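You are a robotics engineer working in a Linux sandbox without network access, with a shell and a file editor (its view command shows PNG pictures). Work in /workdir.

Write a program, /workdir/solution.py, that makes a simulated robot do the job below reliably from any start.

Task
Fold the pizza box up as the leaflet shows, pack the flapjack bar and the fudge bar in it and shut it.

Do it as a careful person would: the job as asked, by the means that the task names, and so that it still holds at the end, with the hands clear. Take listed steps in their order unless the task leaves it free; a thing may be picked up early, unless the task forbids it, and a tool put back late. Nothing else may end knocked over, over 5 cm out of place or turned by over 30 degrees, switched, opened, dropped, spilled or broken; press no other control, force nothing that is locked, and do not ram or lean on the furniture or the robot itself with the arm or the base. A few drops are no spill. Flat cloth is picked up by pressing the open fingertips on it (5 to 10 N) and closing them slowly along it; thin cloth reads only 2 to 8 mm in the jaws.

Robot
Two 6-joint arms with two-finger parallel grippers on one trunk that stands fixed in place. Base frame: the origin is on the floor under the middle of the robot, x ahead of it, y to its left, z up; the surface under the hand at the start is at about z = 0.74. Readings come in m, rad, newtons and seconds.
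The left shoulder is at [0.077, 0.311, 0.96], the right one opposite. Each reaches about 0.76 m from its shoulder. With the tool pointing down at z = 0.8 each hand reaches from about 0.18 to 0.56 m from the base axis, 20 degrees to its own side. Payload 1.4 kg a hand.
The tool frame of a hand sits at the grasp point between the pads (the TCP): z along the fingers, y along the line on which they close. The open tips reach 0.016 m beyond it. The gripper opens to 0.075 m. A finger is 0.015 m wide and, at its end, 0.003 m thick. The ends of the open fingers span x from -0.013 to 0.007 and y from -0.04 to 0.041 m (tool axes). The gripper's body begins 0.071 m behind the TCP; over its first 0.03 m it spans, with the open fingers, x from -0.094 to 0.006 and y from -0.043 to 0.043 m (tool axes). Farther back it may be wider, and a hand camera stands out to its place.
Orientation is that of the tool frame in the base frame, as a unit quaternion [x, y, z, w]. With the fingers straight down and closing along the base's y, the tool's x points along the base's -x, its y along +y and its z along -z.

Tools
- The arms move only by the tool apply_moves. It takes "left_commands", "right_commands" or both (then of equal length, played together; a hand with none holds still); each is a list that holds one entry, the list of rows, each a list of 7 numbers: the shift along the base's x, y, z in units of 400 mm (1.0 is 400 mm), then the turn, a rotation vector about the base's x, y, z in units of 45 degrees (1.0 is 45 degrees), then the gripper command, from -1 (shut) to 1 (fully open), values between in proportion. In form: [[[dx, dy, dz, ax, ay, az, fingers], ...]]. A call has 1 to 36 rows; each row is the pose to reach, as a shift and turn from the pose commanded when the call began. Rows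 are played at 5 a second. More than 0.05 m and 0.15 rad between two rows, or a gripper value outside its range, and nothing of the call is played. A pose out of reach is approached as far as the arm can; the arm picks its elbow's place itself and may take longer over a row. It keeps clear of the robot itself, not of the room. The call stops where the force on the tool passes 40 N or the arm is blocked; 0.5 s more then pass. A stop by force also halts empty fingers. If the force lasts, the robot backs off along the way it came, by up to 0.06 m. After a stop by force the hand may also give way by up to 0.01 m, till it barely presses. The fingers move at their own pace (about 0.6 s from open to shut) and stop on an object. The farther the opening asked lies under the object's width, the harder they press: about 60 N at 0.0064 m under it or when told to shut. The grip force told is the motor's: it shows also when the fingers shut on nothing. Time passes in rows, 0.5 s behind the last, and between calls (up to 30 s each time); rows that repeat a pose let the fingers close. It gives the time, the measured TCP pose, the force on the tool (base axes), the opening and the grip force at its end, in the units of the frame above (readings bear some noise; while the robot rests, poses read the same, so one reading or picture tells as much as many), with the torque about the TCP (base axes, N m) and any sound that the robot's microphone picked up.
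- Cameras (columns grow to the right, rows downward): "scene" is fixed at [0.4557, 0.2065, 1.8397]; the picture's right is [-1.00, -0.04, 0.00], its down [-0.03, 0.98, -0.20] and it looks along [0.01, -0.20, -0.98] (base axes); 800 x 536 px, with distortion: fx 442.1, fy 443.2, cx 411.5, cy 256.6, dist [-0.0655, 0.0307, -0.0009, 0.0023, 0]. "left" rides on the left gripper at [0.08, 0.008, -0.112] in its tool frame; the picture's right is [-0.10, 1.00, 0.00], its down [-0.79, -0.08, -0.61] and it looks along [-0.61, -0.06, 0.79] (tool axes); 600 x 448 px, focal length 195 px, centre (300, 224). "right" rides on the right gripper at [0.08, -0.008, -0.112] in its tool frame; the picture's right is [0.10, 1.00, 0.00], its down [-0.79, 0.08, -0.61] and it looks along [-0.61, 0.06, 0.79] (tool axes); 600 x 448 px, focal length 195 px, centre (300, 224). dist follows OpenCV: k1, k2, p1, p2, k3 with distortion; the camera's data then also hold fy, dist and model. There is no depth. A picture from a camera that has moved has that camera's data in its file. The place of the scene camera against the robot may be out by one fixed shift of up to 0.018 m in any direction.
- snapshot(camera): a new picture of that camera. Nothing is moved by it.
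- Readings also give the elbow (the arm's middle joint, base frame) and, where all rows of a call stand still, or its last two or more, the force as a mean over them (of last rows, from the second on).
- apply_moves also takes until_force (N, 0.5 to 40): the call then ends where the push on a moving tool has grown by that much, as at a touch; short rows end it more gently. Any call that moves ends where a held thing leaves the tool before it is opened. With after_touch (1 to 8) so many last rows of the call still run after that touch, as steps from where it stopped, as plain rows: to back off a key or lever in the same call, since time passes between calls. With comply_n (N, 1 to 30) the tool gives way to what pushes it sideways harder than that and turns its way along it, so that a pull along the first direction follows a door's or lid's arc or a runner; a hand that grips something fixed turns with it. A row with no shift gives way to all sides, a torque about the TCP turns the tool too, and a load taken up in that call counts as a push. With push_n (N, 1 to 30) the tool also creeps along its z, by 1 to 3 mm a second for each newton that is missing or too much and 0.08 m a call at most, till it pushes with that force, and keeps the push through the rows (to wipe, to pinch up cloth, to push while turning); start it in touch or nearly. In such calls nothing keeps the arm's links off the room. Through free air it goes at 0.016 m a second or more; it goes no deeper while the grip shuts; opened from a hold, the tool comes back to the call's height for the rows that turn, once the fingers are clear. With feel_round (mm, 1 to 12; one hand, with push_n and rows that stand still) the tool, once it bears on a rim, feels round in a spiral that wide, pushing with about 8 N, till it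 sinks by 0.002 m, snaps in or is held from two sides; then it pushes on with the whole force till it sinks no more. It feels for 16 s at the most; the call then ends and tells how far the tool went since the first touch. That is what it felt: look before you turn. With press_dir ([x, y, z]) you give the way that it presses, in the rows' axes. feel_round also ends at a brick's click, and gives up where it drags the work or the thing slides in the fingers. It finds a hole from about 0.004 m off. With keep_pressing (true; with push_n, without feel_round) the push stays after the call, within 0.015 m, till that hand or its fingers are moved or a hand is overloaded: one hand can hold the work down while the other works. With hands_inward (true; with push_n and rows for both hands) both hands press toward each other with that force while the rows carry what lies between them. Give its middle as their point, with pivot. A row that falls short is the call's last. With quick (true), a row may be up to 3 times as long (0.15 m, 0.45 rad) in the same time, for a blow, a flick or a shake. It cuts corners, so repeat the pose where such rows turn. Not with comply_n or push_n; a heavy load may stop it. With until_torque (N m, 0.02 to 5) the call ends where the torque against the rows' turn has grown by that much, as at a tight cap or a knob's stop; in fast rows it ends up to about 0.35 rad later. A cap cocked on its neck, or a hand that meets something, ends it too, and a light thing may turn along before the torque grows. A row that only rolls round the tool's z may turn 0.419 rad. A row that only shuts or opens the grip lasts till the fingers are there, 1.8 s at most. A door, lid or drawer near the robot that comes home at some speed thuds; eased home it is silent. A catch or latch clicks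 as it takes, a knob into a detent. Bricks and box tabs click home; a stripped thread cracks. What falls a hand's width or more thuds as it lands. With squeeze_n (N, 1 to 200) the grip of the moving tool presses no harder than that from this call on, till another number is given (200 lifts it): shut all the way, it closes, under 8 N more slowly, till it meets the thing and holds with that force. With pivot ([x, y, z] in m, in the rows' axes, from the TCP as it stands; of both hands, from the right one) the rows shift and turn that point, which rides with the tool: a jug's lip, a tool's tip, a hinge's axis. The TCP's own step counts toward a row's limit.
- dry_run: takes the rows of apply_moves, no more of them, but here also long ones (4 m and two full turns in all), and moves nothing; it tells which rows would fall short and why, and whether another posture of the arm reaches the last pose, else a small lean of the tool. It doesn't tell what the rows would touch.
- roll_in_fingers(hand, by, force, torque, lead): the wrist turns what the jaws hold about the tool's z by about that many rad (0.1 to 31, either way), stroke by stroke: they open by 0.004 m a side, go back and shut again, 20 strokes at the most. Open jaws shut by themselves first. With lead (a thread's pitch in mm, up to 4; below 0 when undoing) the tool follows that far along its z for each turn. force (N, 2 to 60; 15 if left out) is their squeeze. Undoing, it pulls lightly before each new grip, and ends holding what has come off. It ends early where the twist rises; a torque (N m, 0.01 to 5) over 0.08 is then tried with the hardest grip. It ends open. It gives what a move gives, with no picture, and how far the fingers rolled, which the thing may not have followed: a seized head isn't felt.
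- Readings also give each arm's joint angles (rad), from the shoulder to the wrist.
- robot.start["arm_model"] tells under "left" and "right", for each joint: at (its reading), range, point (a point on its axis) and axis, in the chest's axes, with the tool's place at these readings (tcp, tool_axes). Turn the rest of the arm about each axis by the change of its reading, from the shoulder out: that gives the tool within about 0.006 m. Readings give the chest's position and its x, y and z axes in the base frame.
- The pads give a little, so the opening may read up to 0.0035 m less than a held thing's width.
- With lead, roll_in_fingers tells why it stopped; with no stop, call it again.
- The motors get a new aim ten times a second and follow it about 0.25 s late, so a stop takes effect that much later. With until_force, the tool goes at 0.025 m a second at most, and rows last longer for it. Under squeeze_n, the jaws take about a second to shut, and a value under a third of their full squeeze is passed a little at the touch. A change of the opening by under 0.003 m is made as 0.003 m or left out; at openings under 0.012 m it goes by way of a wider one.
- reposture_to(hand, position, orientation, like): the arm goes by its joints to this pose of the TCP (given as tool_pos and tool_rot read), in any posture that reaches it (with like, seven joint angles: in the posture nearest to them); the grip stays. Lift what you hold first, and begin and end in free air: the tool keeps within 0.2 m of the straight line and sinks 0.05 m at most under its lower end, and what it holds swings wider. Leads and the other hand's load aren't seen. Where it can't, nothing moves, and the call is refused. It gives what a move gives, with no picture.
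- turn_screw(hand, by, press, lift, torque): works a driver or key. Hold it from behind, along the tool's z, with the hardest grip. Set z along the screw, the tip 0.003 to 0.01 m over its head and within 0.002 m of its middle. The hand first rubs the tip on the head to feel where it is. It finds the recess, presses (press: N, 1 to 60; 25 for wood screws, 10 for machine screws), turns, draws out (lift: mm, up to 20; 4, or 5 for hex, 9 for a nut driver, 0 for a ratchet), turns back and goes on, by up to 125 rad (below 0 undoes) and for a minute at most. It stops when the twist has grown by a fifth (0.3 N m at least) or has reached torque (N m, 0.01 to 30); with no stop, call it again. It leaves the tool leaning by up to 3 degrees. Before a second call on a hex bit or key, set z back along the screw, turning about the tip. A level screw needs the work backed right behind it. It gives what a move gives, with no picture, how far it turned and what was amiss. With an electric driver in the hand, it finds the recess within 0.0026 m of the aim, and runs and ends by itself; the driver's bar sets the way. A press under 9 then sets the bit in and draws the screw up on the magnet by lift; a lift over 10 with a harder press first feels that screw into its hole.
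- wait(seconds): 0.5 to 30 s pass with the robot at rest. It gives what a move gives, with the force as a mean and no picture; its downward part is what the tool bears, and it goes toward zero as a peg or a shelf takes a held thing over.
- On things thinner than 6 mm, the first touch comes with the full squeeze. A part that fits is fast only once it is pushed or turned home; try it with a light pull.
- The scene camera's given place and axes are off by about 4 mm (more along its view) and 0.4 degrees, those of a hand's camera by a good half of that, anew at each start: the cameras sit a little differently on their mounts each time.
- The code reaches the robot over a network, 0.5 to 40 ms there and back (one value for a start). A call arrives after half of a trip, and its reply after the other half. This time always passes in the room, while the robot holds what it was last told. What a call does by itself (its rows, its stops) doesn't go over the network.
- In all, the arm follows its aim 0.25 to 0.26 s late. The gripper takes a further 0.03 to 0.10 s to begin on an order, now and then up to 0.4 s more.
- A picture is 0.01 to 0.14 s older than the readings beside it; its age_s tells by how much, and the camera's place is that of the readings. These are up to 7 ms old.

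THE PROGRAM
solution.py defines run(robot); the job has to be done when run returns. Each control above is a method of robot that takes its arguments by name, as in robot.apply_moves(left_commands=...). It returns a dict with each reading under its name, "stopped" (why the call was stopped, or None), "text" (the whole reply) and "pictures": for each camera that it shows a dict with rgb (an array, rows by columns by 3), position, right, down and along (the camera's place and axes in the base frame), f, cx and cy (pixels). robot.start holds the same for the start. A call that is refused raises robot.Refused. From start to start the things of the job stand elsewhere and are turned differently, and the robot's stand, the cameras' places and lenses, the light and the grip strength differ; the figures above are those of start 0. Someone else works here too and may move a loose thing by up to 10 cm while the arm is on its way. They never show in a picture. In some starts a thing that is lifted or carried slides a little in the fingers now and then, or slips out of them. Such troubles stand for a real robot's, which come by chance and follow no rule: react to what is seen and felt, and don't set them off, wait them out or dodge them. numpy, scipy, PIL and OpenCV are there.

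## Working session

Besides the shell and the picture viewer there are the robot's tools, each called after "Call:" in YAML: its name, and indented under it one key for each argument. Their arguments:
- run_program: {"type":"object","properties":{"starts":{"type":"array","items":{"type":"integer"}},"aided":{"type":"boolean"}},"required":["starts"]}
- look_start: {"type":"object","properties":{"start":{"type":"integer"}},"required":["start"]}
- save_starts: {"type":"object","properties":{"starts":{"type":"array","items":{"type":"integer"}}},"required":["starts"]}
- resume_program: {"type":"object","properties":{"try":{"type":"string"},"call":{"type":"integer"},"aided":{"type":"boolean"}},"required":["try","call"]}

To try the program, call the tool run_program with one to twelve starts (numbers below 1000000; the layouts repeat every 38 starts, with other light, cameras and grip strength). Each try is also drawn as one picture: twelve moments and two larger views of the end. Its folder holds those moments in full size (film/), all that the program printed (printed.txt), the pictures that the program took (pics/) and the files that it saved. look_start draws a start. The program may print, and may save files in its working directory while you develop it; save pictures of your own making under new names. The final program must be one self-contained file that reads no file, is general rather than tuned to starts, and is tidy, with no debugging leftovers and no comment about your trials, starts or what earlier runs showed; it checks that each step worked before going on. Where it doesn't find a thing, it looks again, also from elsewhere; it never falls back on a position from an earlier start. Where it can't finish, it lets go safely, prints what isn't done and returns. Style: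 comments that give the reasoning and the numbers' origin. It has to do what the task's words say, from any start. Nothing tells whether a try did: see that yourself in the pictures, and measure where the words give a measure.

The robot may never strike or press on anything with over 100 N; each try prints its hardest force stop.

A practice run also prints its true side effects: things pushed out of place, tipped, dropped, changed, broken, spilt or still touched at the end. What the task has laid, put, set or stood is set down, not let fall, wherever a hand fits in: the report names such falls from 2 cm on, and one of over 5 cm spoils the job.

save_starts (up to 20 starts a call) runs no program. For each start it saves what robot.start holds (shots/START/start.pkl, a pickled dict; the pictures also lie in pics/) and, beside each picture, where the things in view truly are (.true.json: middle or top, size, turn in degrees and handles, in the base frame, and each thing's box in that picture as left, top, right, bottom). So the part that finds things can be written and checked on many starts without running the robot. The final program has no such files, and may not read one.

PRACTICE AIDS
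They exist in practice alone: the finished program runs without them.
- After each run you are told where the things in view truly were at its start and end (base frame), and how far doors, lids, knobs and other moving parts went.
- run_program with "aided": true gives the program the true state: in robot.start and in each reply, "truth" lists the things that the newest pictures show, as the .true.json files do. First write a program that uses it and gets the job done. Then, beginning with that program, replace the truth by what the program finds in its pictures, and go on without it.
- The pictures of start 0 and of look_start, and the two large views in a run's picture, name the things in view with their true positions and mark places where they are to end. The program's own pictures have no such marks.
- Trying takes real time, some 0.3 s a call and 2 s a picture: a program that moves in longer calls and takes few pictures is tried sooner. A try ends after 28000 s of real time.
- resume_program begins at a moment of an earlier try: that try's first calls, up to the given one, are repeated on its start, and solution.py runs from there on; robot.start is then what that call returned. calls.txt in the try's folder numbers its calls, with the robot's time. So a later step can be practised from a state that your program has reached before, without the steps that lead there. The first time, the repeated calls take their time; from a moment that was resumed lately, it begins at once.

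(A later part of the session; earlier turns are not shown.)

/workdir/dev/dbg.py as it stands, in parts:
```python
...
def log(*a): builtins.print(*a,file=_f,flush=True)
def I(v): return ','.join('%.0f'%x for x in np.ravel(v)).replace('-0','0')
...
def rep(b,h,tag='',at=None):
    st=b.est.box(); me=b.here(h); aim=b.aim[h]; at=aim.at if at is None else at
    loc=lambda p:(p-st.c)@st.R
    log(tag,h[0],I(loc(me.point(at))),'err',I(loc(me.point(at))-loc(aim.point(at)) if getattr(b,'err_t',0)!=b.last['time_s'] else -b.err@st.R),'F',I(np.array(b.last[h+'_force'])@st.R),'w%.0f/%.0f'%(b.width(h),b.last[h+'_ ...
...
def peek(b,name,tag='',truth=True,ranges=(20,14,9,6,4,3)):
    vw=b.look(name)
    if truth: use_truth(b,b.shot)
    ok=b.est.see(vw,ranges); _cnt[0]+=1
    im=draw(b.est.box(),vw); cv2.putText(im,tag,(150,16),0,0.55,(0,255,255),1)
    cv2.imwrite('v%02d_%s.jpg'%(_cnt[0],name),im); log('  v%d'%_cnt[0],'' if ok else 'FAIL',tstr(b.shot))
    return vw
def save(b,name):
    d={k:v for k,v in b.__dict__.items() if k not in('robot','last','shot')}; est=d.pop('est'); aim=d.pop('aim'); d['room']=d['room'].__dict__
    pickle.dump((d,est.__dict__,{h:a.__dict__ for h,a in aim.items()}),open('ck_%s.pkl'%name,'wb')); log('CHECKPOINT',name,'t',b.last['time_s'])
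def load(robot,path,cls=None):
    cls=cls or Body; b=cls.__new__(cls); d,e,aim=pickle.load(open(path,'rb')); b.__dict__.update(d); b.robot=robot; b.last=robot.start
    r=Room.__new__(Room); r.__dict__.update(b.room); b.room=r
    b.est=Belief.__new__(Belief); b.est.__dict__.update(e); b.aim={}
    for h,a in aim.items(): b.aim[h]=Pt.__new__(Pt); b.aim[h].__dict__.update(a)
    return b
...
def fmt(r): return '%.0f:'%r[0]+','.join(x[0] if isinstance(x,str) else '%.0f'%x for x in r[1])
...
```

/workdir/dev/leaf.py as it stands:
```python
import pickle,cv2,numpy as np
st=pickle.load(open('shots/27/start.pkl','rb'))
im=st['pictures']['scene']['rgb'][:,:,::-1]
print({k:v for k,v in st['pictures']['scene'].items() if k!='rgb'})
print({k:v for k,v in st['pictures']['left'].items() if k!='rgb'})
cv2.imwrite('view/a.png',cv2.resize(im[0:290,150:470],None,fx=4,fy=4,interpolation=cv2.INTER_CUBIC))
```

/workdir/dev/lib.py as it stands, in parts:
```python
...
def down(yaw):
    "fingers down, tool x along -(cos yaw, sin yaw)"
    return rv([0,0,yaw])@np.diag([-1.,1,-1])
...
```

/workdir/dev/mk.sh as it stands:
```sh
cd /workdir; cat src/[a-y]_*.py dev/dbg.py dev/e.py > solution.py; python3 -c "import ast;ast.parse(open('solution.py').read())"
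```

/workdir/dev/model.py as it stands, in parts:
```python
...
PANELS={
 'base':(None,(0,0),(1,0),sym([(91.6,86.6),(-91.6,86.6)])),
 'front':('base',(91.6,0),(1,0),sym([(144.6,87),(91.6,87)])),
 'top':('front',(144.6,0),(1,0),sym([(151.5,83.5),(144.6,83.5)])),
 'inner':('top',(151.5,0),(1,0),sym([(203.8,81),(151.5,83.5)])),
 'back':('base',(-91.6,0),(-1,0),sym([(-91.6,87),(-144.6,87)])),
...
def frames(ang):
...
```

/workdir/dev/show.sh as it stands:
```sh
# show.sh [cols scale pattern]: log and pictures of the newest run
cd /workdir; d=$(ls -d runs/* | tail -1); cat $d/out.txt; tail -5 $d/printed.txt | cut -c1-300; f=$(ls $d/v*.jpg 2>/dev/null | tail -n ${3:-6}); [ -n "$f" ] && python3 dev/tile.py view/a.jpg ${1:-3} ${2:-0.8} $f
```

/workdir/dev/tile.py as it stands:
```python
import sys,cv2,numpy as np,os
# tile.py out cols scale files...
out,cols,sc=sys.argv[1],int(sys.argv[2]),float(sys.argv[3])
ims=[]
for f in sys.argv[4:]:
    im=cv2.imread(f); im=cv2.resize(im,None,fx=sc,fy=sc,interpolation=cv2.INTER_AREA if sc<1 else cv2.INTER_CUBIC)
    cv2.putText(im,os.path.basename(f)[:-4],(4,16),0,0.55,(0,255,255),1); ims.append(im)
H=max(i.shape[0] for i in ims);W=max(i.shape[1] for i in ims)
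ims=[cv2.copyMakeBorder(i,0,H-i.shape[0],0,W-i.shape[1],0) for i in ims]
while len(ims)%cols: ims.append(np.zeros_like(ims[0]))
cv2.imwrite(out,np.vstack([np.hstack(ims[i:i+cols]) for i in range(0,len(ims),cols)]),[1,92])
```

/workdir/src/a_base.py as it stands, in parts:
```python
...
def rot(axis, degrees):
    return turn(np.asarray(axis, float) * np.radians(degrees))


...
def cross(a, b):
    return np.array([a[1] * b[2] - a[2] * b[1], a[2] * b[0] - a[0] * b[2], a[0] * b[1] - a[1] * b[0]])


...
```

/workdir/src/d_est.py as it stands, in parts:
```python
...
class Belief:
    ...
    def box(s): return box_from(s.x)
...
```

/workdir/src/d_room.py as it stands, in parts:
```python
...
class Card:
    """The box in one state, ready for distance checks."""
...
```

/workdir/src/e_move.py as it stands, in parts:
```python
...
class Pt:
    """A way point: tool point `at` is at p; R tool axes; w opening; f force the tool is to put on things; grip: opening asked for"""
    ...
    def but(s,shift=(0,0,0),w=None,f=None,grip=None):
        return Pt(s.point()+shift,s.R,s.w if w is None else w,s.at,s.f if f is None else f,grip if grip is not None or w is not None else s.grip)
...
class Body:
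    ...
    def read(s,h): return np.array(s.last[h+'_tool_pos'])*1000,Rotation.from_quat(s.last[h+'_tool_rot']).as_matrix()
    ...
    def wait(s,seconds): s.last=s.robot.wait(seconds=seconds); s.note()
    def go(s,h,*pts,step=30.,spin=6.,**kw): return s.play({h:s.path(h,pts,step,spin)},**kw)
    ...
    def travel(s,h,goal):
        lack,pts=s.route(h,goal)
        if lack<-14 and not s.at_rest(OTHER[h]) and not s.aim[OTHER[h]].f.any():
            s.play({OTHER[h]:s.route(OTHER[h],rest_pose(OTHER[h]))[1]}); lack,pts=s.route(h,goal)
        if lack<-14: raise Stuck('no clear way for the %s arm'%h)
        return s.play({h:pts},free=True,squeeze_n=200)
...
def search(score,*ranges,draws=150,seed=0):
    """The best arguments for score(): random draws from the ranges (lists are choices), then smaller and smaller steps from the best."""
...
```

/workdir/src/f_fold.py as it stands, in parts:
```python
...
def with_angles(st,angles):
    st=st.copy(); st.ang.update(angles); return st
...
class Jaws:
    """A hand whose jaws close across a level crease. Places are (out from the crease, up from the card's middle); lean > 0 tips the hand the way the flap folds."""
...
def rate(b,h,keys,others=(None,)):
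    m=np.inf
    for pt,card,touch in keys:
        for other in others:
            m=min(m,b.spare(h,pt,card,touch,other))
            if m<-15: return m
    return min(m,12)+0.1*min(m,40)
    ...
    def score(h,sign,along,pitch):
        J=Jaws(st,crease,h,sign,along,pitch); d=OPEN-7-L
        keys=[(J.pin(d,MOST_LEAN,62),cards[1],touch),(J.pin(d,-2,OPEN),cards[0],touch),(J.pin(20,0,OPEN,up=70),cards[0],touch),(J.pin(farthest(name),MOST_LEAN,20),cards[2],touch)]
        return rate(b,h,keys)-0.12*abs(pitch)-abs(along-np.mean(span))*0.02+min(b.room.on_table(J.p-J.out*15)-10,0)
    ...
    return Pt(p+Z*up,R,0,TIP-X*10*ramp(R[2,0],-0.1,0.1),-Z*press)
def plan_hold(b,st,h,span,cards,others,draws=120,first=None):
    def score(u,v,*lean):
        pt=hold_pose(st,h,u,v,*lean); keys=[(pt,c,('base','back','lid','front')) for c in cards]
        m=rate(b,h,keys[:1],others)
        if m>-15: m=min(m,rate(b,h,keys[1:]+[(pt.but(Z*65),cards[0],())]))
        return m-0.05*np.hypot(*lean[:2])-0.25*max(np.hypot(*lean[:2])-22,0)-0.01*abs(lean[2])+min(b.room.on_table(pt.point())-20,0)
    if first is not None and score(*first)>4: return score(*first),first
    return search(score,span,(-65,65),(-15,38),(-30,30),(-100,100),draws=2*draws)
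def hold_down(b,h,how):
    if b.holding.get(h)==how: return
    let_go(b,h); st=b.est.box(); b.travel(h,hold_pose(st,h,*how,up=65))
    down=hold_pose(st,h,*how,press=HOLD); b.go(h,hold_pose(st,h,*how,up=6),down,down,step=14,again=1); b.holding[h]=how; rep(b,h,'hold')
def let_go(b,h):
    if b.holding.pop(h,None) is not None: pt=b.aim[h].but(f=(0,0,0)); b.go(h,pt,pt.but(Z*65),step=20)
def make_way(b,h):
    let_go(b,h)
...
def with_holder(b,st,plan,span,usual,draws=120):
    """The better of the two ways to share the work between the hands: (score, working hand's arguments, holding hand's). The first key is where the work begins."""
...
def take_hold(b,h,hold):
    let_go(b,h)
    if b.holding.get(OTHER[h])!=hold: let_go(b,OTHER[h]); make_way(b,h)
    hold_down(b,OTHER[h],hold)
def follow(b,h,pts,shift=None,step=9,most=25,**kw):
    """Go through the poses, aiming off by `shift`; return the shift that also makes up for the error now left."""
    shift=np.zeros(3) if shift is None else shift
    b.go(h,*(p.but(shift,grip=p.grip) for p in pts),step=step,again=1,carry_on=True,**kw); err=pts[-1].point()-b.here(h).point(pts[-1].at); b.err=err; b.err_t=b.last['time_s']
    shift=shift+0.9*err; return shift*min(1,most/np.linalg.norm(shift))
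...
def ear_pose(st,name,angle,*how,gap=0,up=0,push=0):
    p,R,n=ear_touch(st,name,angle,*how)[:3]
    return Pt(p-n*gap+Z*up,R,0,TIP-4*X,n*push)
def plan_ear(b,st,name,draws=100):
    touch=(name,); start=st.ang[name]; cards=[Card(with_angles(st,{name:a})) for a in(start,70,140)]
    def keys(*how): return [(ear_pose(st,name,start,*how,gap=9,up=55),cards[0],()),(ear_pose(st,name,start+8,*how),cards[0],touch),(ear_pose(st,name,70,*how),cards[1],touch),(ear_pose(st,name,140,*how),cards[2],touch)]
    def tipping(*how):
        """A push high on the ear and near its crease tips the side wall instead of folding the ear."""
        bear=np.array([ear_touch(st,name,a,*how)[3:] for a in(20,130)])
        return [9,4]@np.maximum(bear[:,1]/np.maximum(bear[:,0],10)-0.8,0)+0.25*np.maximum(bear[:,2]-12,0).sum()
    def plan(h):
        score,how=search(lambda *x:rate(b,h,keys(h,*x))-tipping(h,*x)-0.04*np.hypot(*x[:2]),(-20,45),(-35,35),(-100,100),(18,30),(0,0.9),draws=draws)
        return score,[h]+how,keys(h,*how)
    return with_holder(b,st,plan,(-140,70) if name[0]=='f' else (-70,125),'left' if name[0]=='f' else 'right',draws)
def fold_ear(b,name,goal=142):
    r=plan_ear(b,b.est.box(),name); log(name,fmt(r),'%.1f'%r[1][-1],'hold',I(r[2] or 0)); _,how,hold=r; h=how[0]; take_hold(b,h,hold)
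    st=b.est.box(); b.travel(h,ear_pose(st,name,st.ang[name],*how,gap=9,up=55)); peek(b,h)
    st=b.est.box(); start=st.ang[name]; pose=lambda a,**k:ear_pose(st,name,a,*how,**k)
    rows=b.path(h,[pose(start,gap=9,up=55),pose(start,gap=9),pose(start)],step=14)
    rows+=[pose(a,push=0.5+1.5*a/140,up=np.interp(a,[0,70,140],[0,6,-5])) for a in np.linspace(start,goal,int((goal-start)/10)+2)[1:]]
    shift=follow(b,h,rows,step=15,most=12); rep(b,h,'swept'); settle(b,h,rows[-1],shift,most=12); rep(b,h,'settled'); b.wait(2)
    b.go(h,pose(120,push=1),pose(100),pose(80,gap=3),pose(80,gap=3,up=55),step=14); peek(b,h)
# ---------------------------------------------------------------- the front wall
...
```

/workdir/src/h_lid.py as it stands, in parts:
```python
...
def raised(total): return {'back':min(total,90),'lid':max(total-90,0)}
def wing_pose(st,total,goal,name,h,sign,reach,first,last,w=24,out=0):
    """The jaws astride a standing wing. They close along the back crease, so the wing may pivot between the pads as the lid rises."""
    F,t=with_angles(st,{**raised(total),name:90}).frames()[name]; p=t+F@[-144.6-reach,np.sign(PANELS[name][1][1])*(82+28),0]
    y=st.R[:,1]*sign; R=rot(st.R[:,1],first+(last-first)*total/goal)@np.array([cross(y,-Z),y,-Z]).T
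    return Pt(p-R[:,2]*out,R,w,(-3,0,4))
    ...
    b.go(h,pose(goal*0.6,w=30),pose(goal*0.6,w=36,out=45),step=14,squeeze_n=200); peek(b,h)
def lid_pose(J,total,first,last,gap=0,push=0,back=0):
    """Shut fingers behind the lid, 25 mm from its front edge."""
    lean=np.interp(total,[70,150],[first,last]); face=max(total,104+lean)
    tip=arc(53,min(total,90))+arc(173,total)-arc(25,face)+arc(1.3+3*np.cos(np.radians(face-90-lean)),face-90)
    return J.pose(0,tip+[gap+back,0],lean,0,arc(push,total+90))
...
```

View /workdir/runs/050_start26/film.png

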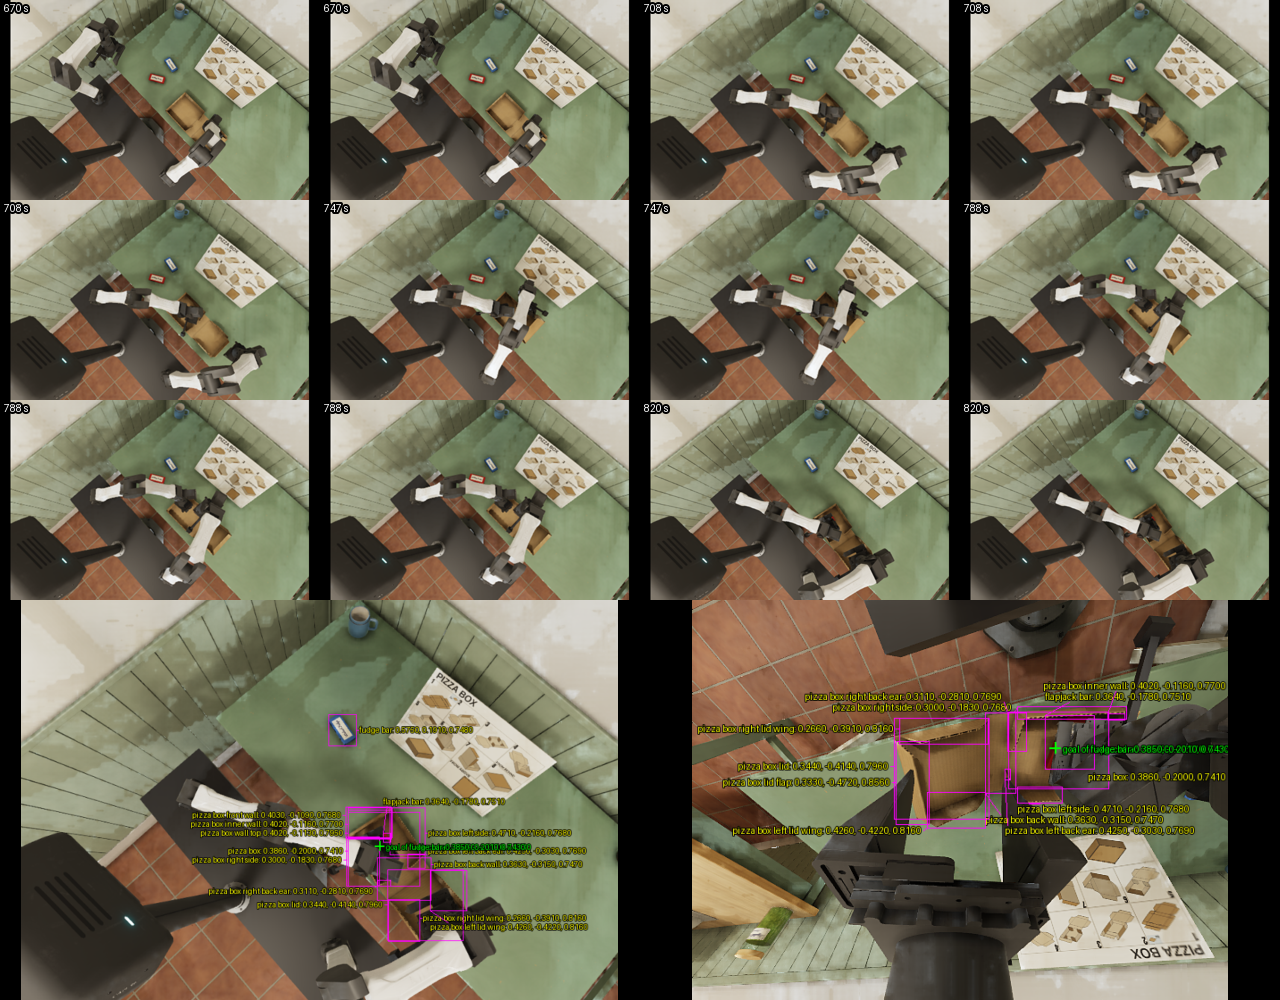

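```bash
cd /workdir; python3 dev/leaf.py; cat shots/26/pics/000_scene.true.json | head -c 3500
```

```text
{'position': array([0.5194, 0.4985, 1.5947]), 'right': array([-0.999 , -0.0448,  0.    ]), 'down': array([-0.0365,  0.8136, -0.5802]), 'along': array([ 0.026 , -0.5796, -0.8145]), 'f': 640.2, 'cx': 411.5, 'cy': 256.6, 'fy': 641.9, 'dist': array([-0.0655,  0.0307, -0.0009,  0.0023,  0.    ]), 'model': 'radial', 'age_s': 0.105}
{'position': array([0.2622, 0.2066, 1.0617]), 'right': array([0.0953, 0.9955, 0.0063]), 'down': array([ 0.7798, -0.0785,  0.6211]), 'along': array([ 0.6188, -0.0543, -0.7837]), 'f': 195.0, 'cx': 300.0, 'cy': 224.0, 'age_s': 0.11}
{"time_s": 0.0, "things": [{"name": "pizza box", "centre": [0.404, -0.175, 0.741], "size": [0.173, 0.183, 0.003], "yaw": 175.0, "tilt": 0, "foot_top_z": [0.74, 0.743], "box": [441, 297, 534, 355]}, {"name": "flapjack bar", "centre": [0.431, 0.183, 0.748], "size": [0.11, 0.048, 0.017], "yaw": 121.0, "tilt": 0, "foot_top_z": [0.74, 0.757], "box": [370, 197, 415, 225]}, {"name": "pizza box inside", "top": [0.404, -0.176, 0.743], "size": [0.146, 0.146], "yaw": 175.0}, {"name": "fudge bar", "centre": [0.575, 0.191, 0.748], "size": [0.11, 0.048, 0.017], "yaw": 79.0, "tilt": 0, "foot_top_z": [0.74, 0.757], "box": [412, 153, 449, 195]}, {"name": "pizza box right side", "centre": [0.292, -0.164, 0.741], "moves": "turns", "axis": [0.1, 1.0, 0.0], "pivot": [0.318, -0.166, 0.741], "now": -0.0, "shut_open": [90.0, 0.0], "box": [417, 313, 457, 369]}, {"name": "pizza box right front ear", "centre": [0.303, -0.047, 0.741], "handles": [[0.31, -0.025, 0.741]], "moves": "turns", "axis": [1.0, -0.1, 0.0], "pivot": [0.3, -0.076, 0.741], "now": -0.0, "shut_open": [90.0, 0.0], "box": [406, 294, 431, 324]}, {"name": "pizza box right back ear",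 "centre": [0.281, -0.281, 0.741], "handles": [[0.283, -0.304, 0.741]], "moves": "turns", "axis": [-1.0, 0.1, 0.0], "pivot": [0.283, -0.252, 0.741], "now": 0.0, "shut_open": [90.0, 0.0], "box": [487, 384, 494, 396]}, {"name": "pizza box front wall", "centre": [0.416, -0.057, 0.741], "moves": "turns", "axis": [1.0, -0.1, 0.0], "pivot": [0.413, -0.083, 0.741], "now": -0.0, "shut_open": [90.0, 0.0], "box": [419, 252, 477, 309]}, {"name": "pizza box wall top", "centre": [0.419, -0.027, 0.741], "moves": "turns", "axis": [1.0, -0.1, 0.0], "pivot": [0.418, -0.031, 0.741], "now": -0.0, "shut_open": [90.0, 0.0], "box": [419, 251, 471, 293]}, {"name": "pizza box back wall", "centre": [0.393, -0.292, 0.741], "moves": "turns", "axis": [-1.0, 0.1, 0.0], "pivot": [0.396, -0.266, 0.741], "now": -0.0, "shut_open": [90.0, 0.0], "box": [490, 326, 548, 388]}, {"name": "pizza box inner wall", "centre": [0.421, 0.002, 0.741], "handles": [[0.423, 0.02, 0.741]], "moves": "turns", "axis": [1.0, -0.1, 0.0], "pivot": [0.419, -0.024, 0.741], "now": -0.0, "shut_open": [90.0, 0.0], "box": [407, 237, 470, 291]}, {"name": "pizza box left side", "centre": [0.517, -0.185, 0.741], "moves": "turns", "axis": [-0.1, -1.0, 0.0], "pivot": [0.491, -0.183, 0.741], "now": 0.0, "shut_open": [90.0, 0.0], "box": [509, 269, 549, 324]}, {"name": "pizza box left front ear", "centre": [0.528, -0.068, 0.741], "handles": [[0.52, -0.045, 0.741]], "moves": "turns", "axis": [1.0, -0.1, 0.0], "pivot": [0.526, -0.098, 0.741], "now": -0.0, "shut_open": [90.0, 0.0], "box": [473, 242, 487, 257]}, {"name": "pizza box right lid wing", "centre": [0.28, -0.399, 0.741], "handles": [[0.262, -0.409, 0.741]], "moves": "turns", "axis": [0.1, 1.0, 0.0], "pivot": [0.301, -0.397, 0.741], "now": 0.0, "shut_open": [90.0, 0.0], "box": [493, 388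, 541, 450]}, {"name": "pizza box left back ear", "centre": [0.506, -0.302, 0.741], "handles": [[0.493, -0.324, 0.741]], "moves": "turns", "axis": [-1.0, 0.1, 0.0], "pivot": [0.509, -0.273, 0.741], "now": 0.0, "shut_open": [90.0, 0.0], "box": [534, 312, 562, 343]}, {"name": "pizza box lid", "centre": [0.382, -0.405, 0.741], "moves": "turns", "axis": [-1.0, 0.1, 0.0], "pivot": [0.391, -0.319, 0.741], "now": 0.0, "shut_open": [90.0, 0.0], "box": [496, 343, 595, 446]}]}
```

View /workdir/view/a.png

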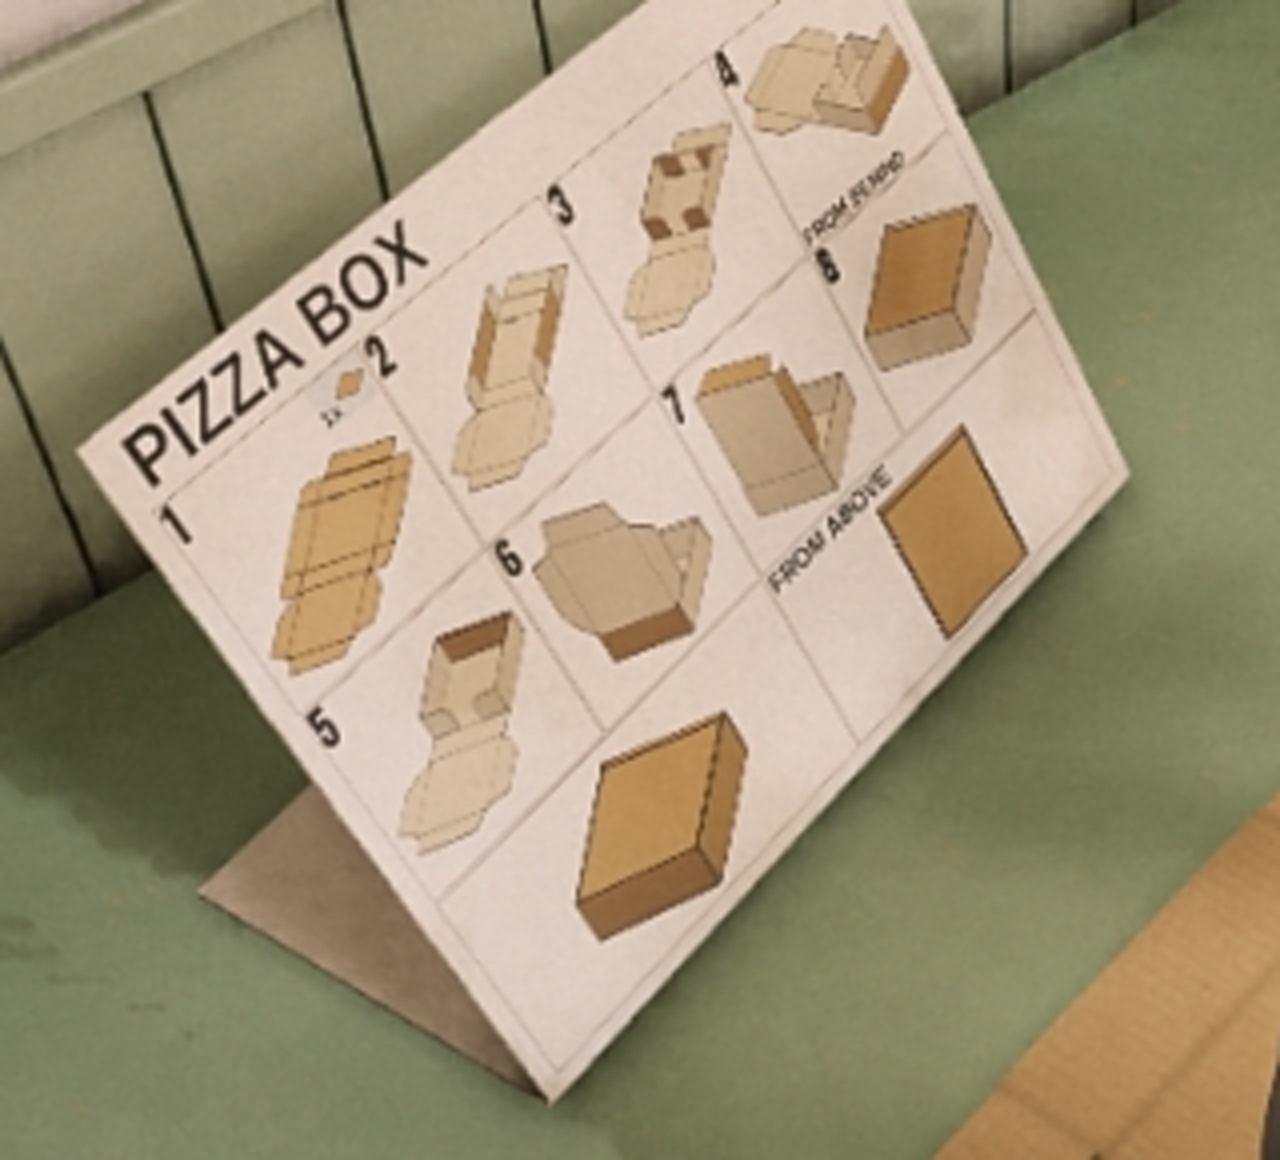

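```bash
cd /workdir; python3 - <<'E'
import re
s=open('src/f_fold.py').read()
s=s.replace("""def plan_ear(b,st,name,draws=100):
    touch=(name,); start=st.ang[name]; cards=[Card(with_angles(st,{name:a})) for a in(start,70,140)]""","""def plan_ear(b,st,name,goal=142,draws=100):
    touch=(name,); start=st.ang[name]; half=(start+goal)/2; cards=[Card(with_angles(st,{name:a})) for a in(start,half,goal)]""")
s=s.replace("(ear_pose(st,name,70,*how),cards[1],touch),(ear_pose(st,name,140,*how),cards[2],touch)]","(ear_pose(st,name,half,*how),cards[1],touch),(ear_pose(st,name,goal,*how),cards[2],touch)]")
s=s.replace("""def fold_ear(b,name,goal=142):
    r=plan_ear(b,b.est.box(),name);""","""def fold_ear(b,name,goal=142,seconds=2):
    r=plan_ear(b,b.est.box(),name,goal);""")
s=s.replace("rep(b,h,'settled'); b.wait(2)\n    b.go(h,pose(120,push=1),pose(100),pose(80,gap=3),pose(80,gap=3,up=55),step=14)","rep(b,h,'settled'); b.wait(seconds)\n    b.go(h,*(pose(a,push=1) for a in(140,120) if a<goal-10),pose(100),pose(80,gap=3),pose(80,gap=3,up=55),step=14)")
open('src/f_fold.py','w').write(s)
s=open('src/h_lid.py').read()
a=s.index('def wing_pose'); z=s.index('def lid_pose')
s=s[:a]+'''def wing_pose(st,total,goal,name,h,sign,reach,first,last,w=24,out=0,pull=0):
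    """The jaws astride a standing wing. They close along the back crease, so the wing may pivot between the pads as the lid rises."""
    F,t=with_angles(st,{**raised(total),name:90}).frames()[name]; p=t+F@[-144.6-reach-pull,np.sign(PANELS[name][1][1])*(82+26),0]
    y=st.R[:,1]*sign; R=rot(st.R[:,1],first+(last-first)*total/goal)@np.array([cross(y,-Z),y,-Z]).T
    return Pt(p-R[:,2]*out,R,w,(-3,0,4),-F[:,0]*pull/3)
def plan_raise(b,st,goal,draws=100):
    stages=(0,goal/2,goal); cards=[Card(with_angles(st,raised(a))) for a in stages]
    def keys(name,*how):
        return [(wing_pose(st,0,goal,name,*how,w=36,out=50),cards[0],()),*((wing_pose(st,a,goal,name,*how,w=10),c,(name,'flap')) for a,c in zip(stages,cards)),(wing_pose(st,goal*0.55,goal,name,*how,w=30,out=50),Card(with_angles(st,raised(goal*0.55))),())]
    def plan(h):
        score,(name,*how)=search(lambda name,*x:rate(b,h,keys(name,h,*x))-0.04*abs(x[3]-x[2]-goal),['wing+','wing-'],[1,-1],(100,135),(-35,15),(-5,45),draws=draws)
        return score,[h,name]+how,keys(name,h,*how)
    return with_holder(b,st,plan,(-10,55),'right',draws)
def raise_lid(b,goal=90):
    r=plan_raise(b,b.est.box(),goal); log('raise',fmt(r),r[1][1],I(r[2] or 0)); _,(h,name,*how),hold=r; take_hold(b,h,hold)
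    pose=lambda a,**k:wing_pose(st,a,goal,name,h,*how,**k)
    st=b.est.box(); b.travel(h,pose(0,w=36,out=50)); peek(b,h); st=b.est.box()
    shift=follow(b,h,[pose(0,w=36,out=25)],step=14); shift=follow(b,h,[pose(0,w=30)],shift*0.8,step=10); shut=pose(0,w=0).but(shift*0.5)
    b.go(h,shut,shut,shut,shut,step=3,squeeze_n=8); rep(b,h,'grasp'); last=0
    for a in(goal/4,goal/2,goal*3/4,goal):
        shift=follow(b,h,[pose(t,w=0,pull=4) for t in np.linspace(last,a,6)[1:]],shift*0.7,step=14,most=14); last=a; rep(b,h,'%.0f'%a)
    b.wait(5); rep(b,h,'held'); peek(b,h)
    b.go(h,*(pose(a,w=0,pull=2) for a in np.linspace(goal,goal*0.55,10)[1:]),step=16); rep(b,h,'back')
    b.go(h,pose(goal*0.55,w=26),pose(goal*0.55,w=30,out=50),step=14,squeeze_n=200); peek(b,h)
'''+s[z:]
open('src/h_lid.py','w').write(s)
E
cat > dev/e.py <<'E'
def run(robot):
    b=load(robot,'/workdir/runs/049_start26/ck_over.pkl')
    for n in('bear-','bear+'): fold_ear(b,n,160,4)
    save(b,'ears'); raise_lid(b); save(b,'raised')
E
sh dev/mk.sh
```

```text
(no output)
```

Call:
resume_program:
  try: "049_start26"
  call: 312
  aided: true

```text
start 26: the program ran to its end; ended at 799 s after 33 calls; force stops 0; side effects: none; picture: runs/051_start26/film.png
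truly, at the start (base frame, m): pizza box middle [0.404, -0.175, 0.741], turned 175.0 degrees; flapjack bar middle [0.431, 0.183, 0.748], turned 121.0 degrees; pizza box inside top [0.404, -0.176, 0.743], turned 175.0 degrees; fudge bar middle [0.575, 0.191, 0.748], turned 79.0 degrees; pizza box right side middle [0.292, -0.164, 0.741], turned to -0.0 degrees (shut 90.0, open 0.0); pizza box right front ear middle [0.303, -0.047, 0.741], turned to -0.0 degrees (shut 90.0, open 0.0); pizza box right back ear middle [0.281, -0.281, 0.741], turned to 0.0 degrees (shut 90.0, open 0.0); pizza box front wall middle [0.416, -0.057, 0.741], turned to -0.0 degrees (shut 90.0, open 0.0); pizza box wall top middle [0.419, -0.027, 0.741], turned to -0.0 degrees (shut 90.0, open 0.0); pizza box back wall middle [0.393, -0.292, 0.741], turned to -0.0 degrees (shut 90.0, open 0.0); pizza box inner wall middle [0.421, 0.002, 0.741], turned to -0.0 degrees (shut 90.0, open 0.0); pizza box left side middle [0.517, -0.185, 0.741], turned to 0.0 degrees (shut 90.0, open 0.0); pizza box left front ear middle [0.528, -0.068, 0.741], turned to -0.0 degrees (shut 90.0, open 0.0); pizza box right lid wing middle [0.28, -0.399, 0.741], turned to 0.0 degrees (shut 90.0, open 0.0); pizza box left back ear middle [0.506, -0.302, 0.741], turned to 0.0 degrees (shut 90.0, open 0.0); pizza box lid middle [0.382, -0.405, 0.741], turned to 0.0 degrees (shut 90.0, open 0.0)
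truly, at the end (base frame, m): pizza box middle [0.412, -0.118, 0.741], turned 167.0 degrees; flapjack bar middle [0.431, 0.183, 0.748], turned 121.0 degrees; pizza box inside top [0.412, -0.12, 0.743], turned 167.0 degrees; fudge bar middle [0.575, 0.191, 0.748], turned 79.0 degrees; pizza box front wall middle [0.433, -0.028, 0.768], turned to 89.6 degrees (shut 90.0, open 0.0); pizza box inner wall middle [0.432, -0.035, 0.77], turned to 98.9 degrees (shut 90.0, open 0.0); pizza box wall top middle [0.432, -0.032, 0.795], turned to 80.2 degrees (shut 90.0, open 0.0); pizza box right lid wing middle [0.281, -0.306, 0.81], turned to 82.7 degrees (shut 90.0, open 0.0); pizza box right side middle [0.327, -0.098, 0.768], turned to 88.6 degrees (shut 90.0, open 0.0); pizza box left side middle [0.497, -0.138, 0.768], turned to 88.6 degrees (shut 90.0, open 0.0); pizza box lid flap middle [0.348, -0.393, 0.85], turned to 96.2 degrees (shut 90.0, open 0.0); pizza box lid middle [0.362, -0.332, 0.79], turned to 22.2 degrees (shut 90.0, open 0.0); pizza box right back ear middle [0.334, -0.196, 0.769], turned to 79.0 degrees (shut 90.0, open 0.0); pizza box back wall middle [0.385, -0.233, 0.745], turned to 7.0 degrees (shut 90.0, open 0.0); pizza box left lid wing middle [0.443, -0.344, 0.81], turned to 90.3 degrees (shut 90.0, open 0.0); pizza box left back ear middle [0.448, -0.222, 0.769], turned to 79.3 degrees (shut 90.0, open 0.0)
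truly, parts that move: pizza box right side turns from 90 (shut) to 0 (open) degrees: -0 at the start, -0 to 88.8 on the way, 88.6 at the end; pizza box right front ear turns from 90 (shut) to 0 (open) degrees: -0 at the start, -0 to 89.6 on the way, 89.6 at the end; pizza box right back ear turns from 90 (shut) to 0 (open) degrees: 0 at the start, 0 to 127.3 on the way, 79 at the end; pizza box front wall turns from 90 (shut) to 0 (open) degrees: -0 at the start, -0 to 89.6 on the way, 89.6 at the end; pizza box wall top turns from 90 (shut) to 0 (open) degrees: -0 at the start, -0 to 80.3 on the way, 80.2 at the end; pizza box back wall turns from 90 (shut) to 0 (open) degrees: -0 at the start, -0 to 26.2 on the way, 7 at the end; pizza box inner wall turns from 90 (shut) to 0 (open) degrees: -0 at the start, -0 to 98.9 on the way, 98.9 at the end; pizza box left side turns from 90 (shut) to 0 (open) degrees: 0 at the start, 0 to 88.7 on the way, 88.6 at the end
```

```bash
cd /workdir; sh dev/show.sh 3 0.7 6
```

```text
bear- 12:r,7,24,-30,20,1 0.8 hold 125,-22,10,-7,38
hold l 134,-17,-4 err 9,5,-6 F 0,0,19 w0/0 | top=80 inner=99 flap=102 side+=89 side-=89 bear+=78 bear-=78 wing+=92 wing-=90 B407,-120,89
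  v1  fear-=90
swept r -50,-75,19 err -1,-8,2 F -1,-2,-2 w0/38 | bear-=117 B417,-94,94
settled r -50,-68,17 err 0,-1,1 F -1,-2,-2 w0/38 | bear-=114
  v2  bear-=80
bear+ 12:r,9,28,6,28,1 0.8 hold 125,-22,10,-7,38
  v3  
swept r -46,75,26 err 4,8,1 F -3,5,1 w0/38 | bear+=127 B391,-87,84
settled r -50,67,23 err -1,-1,-2 F -1,4,1 w0/38 | bear+=81
  v4  fear+=90
CHECKPOINT ears t 769.0
raise 6:r,w,1,121,-6,23 wing+ 125,-22,10,-7,38
  v5  
grasp r -266,83,25 err 0,2,-3 F 1,-3,1 w3/11 | 
22 r -260,86,96 err -13,4,2 F -4,3,-2 w3/11 | back=2 wing+=87 B388,-94,82 TILT9
45 r -213,89,148 err -14,7,2 F -4,1,0 w3/10 | back=20 lid=15 TILT7
68 r -150,87,181 err -14,5,5 F -6,3,0 w3/10 | lid=44 TILT8
90 r -91,93,193 err -25,11,14 F -8,5,0 w3/10 | back=24 lid=60 flap=97 wing+=84 B381,-90,77 TILT11
held r -89,94,193 err -32,15,16 F -8,4,-1 w3/10 | back=26 lid=58 bear-=82 TILT11
  v6 FAIL TILT11
back r -190,47,153 err 2,-3,1 F 3,-2,0 w3/9 | back=19 lid=51 bear-=80 B404,-133,77 TILT2
  v7  back=7 lid=22 bear+=79 B412,-118,77
CHECKPOINT raised t 798.5
```

```bash
cd /workdir; python3 - <<'E'
s=open('src/f_fold.py').read()
s=s.replace("""def plan_hold(b,st,h,span,cards,others,draws=120,first=None):
""","""def plan_hold(b,st,h,span,cards,others,draws=120,first=None):
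    span=(max(span[0],-60 if st.ang['back']>5 else -1e3),min(span[1],62 if st.ang['front']>5 else 1e3))
""")
s=s.replace("if first is not None and score(*first)>4:","if first is not None and span[0]<=first[0]<=span[1] and score(*first)>4:")
open('src/f_fold.py','w').write(s)
E
sh dev/mk.sh
```

```text
(no output)
```

Call:
resume_program:
  try: "049_start26"
  call: 312
  aided: true

```text
start 26: the program ran to its end; ended at 828 s after 48 calls; force stops 0; side effects: stall box is still touched; picture: runs/052_start26/film.png
truly, at the start (base frame, m): pizza box middle [0.404, -0.175, 0.741], turned 175.0 degrees; flapjack bar middle [0.431, 0.183, 0.748], turned 121.0 degrees; pizza box inside top [0.404, -0.176, 0.743], turned 175.0 degrees; fudge bar middle [0.575, 0.191, 0.748], turned 79.0 degrees; pizza box right side middle [0.292, -0.164, 0.741], turned to -0.0 degrees (shut 90.0, open 0.0); pizza box right front ear middle [0.303, -0.047, 0.741], turned to -0.0 degrees (shut 90.0, open 0.0); pizza box right back ear middle [0.281, -0.281, 0.741], turned to 0.0 degrees (shut 90.0, open 0.0); pizza box front wall middle [0.416, -0.057, 0.741], turned to -0.0 degrees (shut 90.0, open 0.0); pizza box wall top middle [0.419, -0.027, 0.741], turned to -0.0 degrees (shut 90.0, open 0.0); pizza box back wall middle [0.393, -0.292, 0.741], turned to -0.0 degrees (shut 90.0, open 0.0); pizza box inner wall middle [0.421, 0.002, 0.741], turned to -0.0 degrees (shut 90.0, open 0.0); pizza box left side middle [0.517, -0.185, 0.741], turned to 0.0 degrees (shut 90.0, open 0.0); pizza box left front ear middle [0.528, -0.068, 0.741], turned to -0.0 degrees (shut 90.0, open 0.0); pizza box right lid wing middle [0.28, -0.399, 0.741], turned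 to 0.0 degrees (shut 90.0, open 0.0); pizza box left back ear middle [0.506, -0.302, 0.741], turned to 0.0 degrees (shut 90.0, open 0.0); pizza box lid middle [0.382, -0.405, 0.741], turned to 0.0 degrees (shut 90.0, open 0.0)
truly, at the end (base frame, m): pizza box middle [0.403, -0.117, 0.741], turned 179.0 degrees; flapjack bar middle [0.431, 0.183, 0.748], turned 121.0 degrees; pizza box inside top [0.403, -0.118, 0.743], turned 179.0 degrees; fudge bar middle [0.575, 0.191, 0.748], turned 79.0 degrees; pizza box inner wall middle [0.405, -0.032, 0.77], turned to 99.8 degrees (shut 90.0, open 0.0); pizza box front wall middle [0.405, -0.025, 0.768], turned to 89.6 degrees (shut 90.0, open 0.0); pizza box wall top middle [0.405, -0.028, 0.795], turned to 79.3 degrees (shut 90.0, open 0.0); pizza box left side middle [0.491, -0.118, 0.768], turned to 88.5 degrees (shut 90.0, open 0.0); pizza box right side middle [0.316, -0.115, 0.768], turned to 88.6 degrees (shut 90.0, open 0.0); pizza box right lid wing middle [0.317, -0.311, 0.838], turned to 90.0 degrees (shut 90.0, open 0.0); pizza box left back ear middle [0.46, -0.21, 0.769], turned to 81.5 degrees (shut 90.0, open 0.0); pizza box right back ear middle [0.343, -0.208, 0.769], turned to 81.5 degrees (shut 90.0, open 0.0); pizza box back wall middle [0.401, -0.232, 0.753], turned to 25.8 degrees (shut 90.0, open 0.0); pizza box lid middle [0.399, -0.323, 0.819], turned to 13.4 degrees (shut 90.0, open 0.0); pizza box lid flap middle [0.398, -0.373, 0.888], turned to 100.3 degrees (shut 90.0, open 0.0); pizza box left lid wing middle [0.481, -0.314, 0.838], turned to 90.3 degrees (shut 90.0, open 0.0)
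truly, parts that move: pizza box right side turns from 90 (shut) to 0 (open) degrees: -0 at the start, -0 to 88.8 on the way, 88.6 at the end; pizza box right front ear turns from 90 (shut) to 0 (open) degrees: -0 at the start, -0 to -0 on the way, -0 at the end; pizza box right back ear turns from 90 (shut) to 0 (open) degrees: 0 at the start, 0 to 88.6 on the way, 81.5 at the end; pizza box front wall turns from 90 (shut) to 0 (open) degrees: -0 at the start, -0 to 89.6 on the way, 89.6 at the end; pizza box wall top turns from 90 (shut) to 0 (open) degrees: -0 at the start, -0 to 80.3 on the way, 79.3 at the end; pizza box back wall turns from 90 (shut) to 0 (open) degrees: -0 at the start, -0 to 77.9 on the way, 25.8 at the end; pizza box inner wall turns from 90 (shut) to 0 (open) degrees: -0 at the start, -0 to 99.8 on the way, 99.8 at the end; pizza box left side turns from 90 (shut) to 0 (open) degrees: 0 at the start, 0 to 88.7 on the way, 88.5 at the end
```

```bash
cd /workdir; sh dev/show.sh 3 0.7 6
```

```text
bear- 2:r,7,24,-30,20,1 0.8 hold 39,65,7,9,87
hold l 48,69,0 err 9,4,-3 F 3,3,20 w0/0 | top=80 inner=99 flap=102 side+=89 side-=89 bear+=78 bear-=78 wing+=92 wing-=90 B404,-119,90
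  v1  fear-=90
   !!  ['right OOR: row 19 (row 19: the arm would meet the other arm; short by 0.005 m and 0.087 rad)']
swept r -59,-54,19 err -10,13,3 F -1,-2,-1 w0/38 | bear-=138
   !!  ['right OOR: row 1 (row 1: the arm would meet the other arm; short by 0.008 m and 0.017 rad)']
settled r -59,-54,19 err -10,13,3 F -1,-3,-1 w0/38 | 
  v2  bear-=80
bear+ -5:l,34,3,32,30,0 0.0 hold -67,-63,-2,19,65
hold r -68,-58,2 err 0,5,-1 F 1,1,18 w0/38 | 
   !!  ['left OOR: row 32 (row 32: the arm would meet the other arm; short by 0.02 m and 0.035 rad)']
   !!  ['left OOR: row 1 (row 1: the arm would meet the other arm; short by 0.023 m and 0.035 rad)']
  v3  front=90
swept l 106,158,119 err 161,103,92 F -3,-3,0 w0/40 | 
settled l 102,156,111 err 157,101,84 F 3,2,0 w0/41 | 
  v4  
CHECKPOINT ears t 786.9
raise 1:r,w,1,119,-12,31 wing+ 33,-19,13,-30,-40
   !!  ['left OOR: row 9 (row 9: joint 4 at its end (1 is at the shoulder); short by 0.027 m and 0.052 rad)']
   !!  ['left OOR: row 9 (row 9: joint 4 at its end (1 is at the shoulder); short by 0.019 m and 0.052 rad)']
hold l 41,-18,-2 err 8,2,-5 F 2,2,19 w0/37 | 
  v5  
grasp r -263,83,26 err 1,2,-1 F -1,-1,2 w3/11 | wing+=90
22 r -243,84,87 err 2,2,-6 F 1,0,-6 w3/10 | back=18 lid=5
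45 r -203,84,143 err -5,2,-1 F -2,2,-5 w3/10 | back=22 lid=20 TILT4
68 r -142,84,175 err -6,2,0 F -6,5,-5 w3/10 | back=26 lid=43 bear+=80 TILT7
   !!  ['right OOR: row 6 (row 6: the arm would meet the other arm; short by 0.008 m and 0.017 rad)', 'the right forearm leant on something, up to 5 N']
90 r -83,86,180 err -17,4,3 F -8,5,-5 w3/10 | back=78 lid=7 bear+=89 bear-=89 TILT1
   !!  ['the right forearm leant on something, up to 5 N']
held r -82,86,180 err -23,7,1 F -8,4,-5 w3/10 | TILT1
  v6 FAIL TILT1
   !!  ['right OOR: row 1 (row 1: the arm would meet the other arm; short by 0.009 m and 0.052 rad)', 'the right forearm leant on something, up to 6 N']
back r -85,83,180 err 103,5,30 F -7,2,-5 w3/10 | TILT1
   !!  ['right OOR: row 1 (row 1: the arm would meet the other arm; short by 0.004 m and 0.0 rad)', 'the right forearm leant on something, up to 7 N']
  v7  back=26 lid=13 flap=100 bear+=82 bear-=82
CHECKPOINT raised t 827.7
```

```bash
cd /workdir; python3 - <<'E'
s=open('src/f_fold.py').read()
s=s.replace("""    span=(max(span[0],-60 if st.ang['back']>5 else -1e3),min(span[1],62 if st.ang['front']>5 else 1e3))
""","""    if span is None: return plan_grip(b,st,h,cards,others,draws,first)
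    span=(max(span[0],-60 if st.ang['back']>5 else -1e3),min(span[1],62 if st.ang['front']>5 else 1e3))
""")
s=s.replace("if first is not None and span[0]<=first[0]<=span[1] and score(*first)>4:","if first is not None and len(first)==5 and span[0]<=first[0]<=span[1] and score(*first)>4:")
s=s.replace("""def hold_down(b,h,how):
    if b.holding.get(h)==how: return
""","""def grip_pose(st,h,sign,along,pitch,w=9,up=0):
    \"\"\"The jaws astride the finished front wall, leaning in a little so that they press the box's back end down.\"\"\"
    return Jaws(st,'front',h,sign,along,pitch).pose(0,(-3.4,34+up),4,w)
def plan_grip(b,st,h,cards,others,draws,first):
    def score(*how):
        keys=[(grip_pose(st,h,*how,w=12),c,('front','top','inner','fear+','fear-')) for c in cards]
        m=rate(b,h,keys[:1],others)
        if m>-15: m=min(m,rate(b,h,keys[1:]+[(grip_pose(st,h,*how,w=36,up=45),cards[0],())]))
        return m-0.05*abs(how[2])-0.02*abs(how[1])
    if first is not None and len(first)==3 and score(*first)>4: return score(*first),first
    return search(score,[1,-1],(-55,55),(-50,50),draws=draws)
def grip_front(b,h,how):
    let_go(b,h); b.travel(h,grip_pose(b.est.box(),h,*how,w=36,up=45)); peek(b,h); st=b.est.box(); pose=lambda **k:grip_pose(st,h,*how,**k)
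    shift=follow(b,h,[pose(w=36,up=26)],step=14); shift=follow(b,h,[pose(w=34)],shift*0.8,step=10); shut=pose().but(shift*0.5,grip=0)
    b.go(h,shut,shut,shut,shut,step=3,squeeze_n=15); b.holding[h]=how; rep(b,h,'gripped')
def hold_down(b,h,how):
    if b.holding.get(h)==how: return
    if len(how)==3: return grip_front(b,h,how)
""")
s=s.replace("""    if b.holding.pop(h,None) is not None: pt=b.aim[h].but(f=(0,0,0)); b.go(h,pt,pt.but(Z*65),step=20)
""","""    how=b.holding.pop(h,None)
    if how is not None and len(how)==3: pt=b.aim[h].but(w=34); b.go(h,pt,pt,pt.but(Z*45),step=14,squeeze_n=200)
    elif how is not None: pt=b.aim[h].but(f=(0,0,0)); b.go(h,pt,pt.but(Z*65),step=20)
""")
s=s.replace("return with_holder(b,st,plan,(-140,70) if name[0]=='f' else (-70,125),","return with_holder(b,st,plan,None if st.ang['front']>60 else (-140,70) if name[0]=='f' else (-70,125),")
open('src/f_fold.py','w').write(s)
s=open('src/h_lid.py').read()
s=s.replace("return with_holder(b,st,plan,(-10,55),'right',draws)","return with_holder(b,st,plan,None,'right',draws)")
open('src/h_lid.py','w').write(s)
E
cat > dev/e.py <<'E'
def run(robot):
    b=load(robot,'/workdir/runs/049_start26/ck_over.pkl')
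    for n in('bear-','bear+'): fold_ear(b,n,165,4)
    save(b,'ears'); raise_lid(b); save(b,'raised')
E
sh dev/mk.sh
```

```text
(no output)
```

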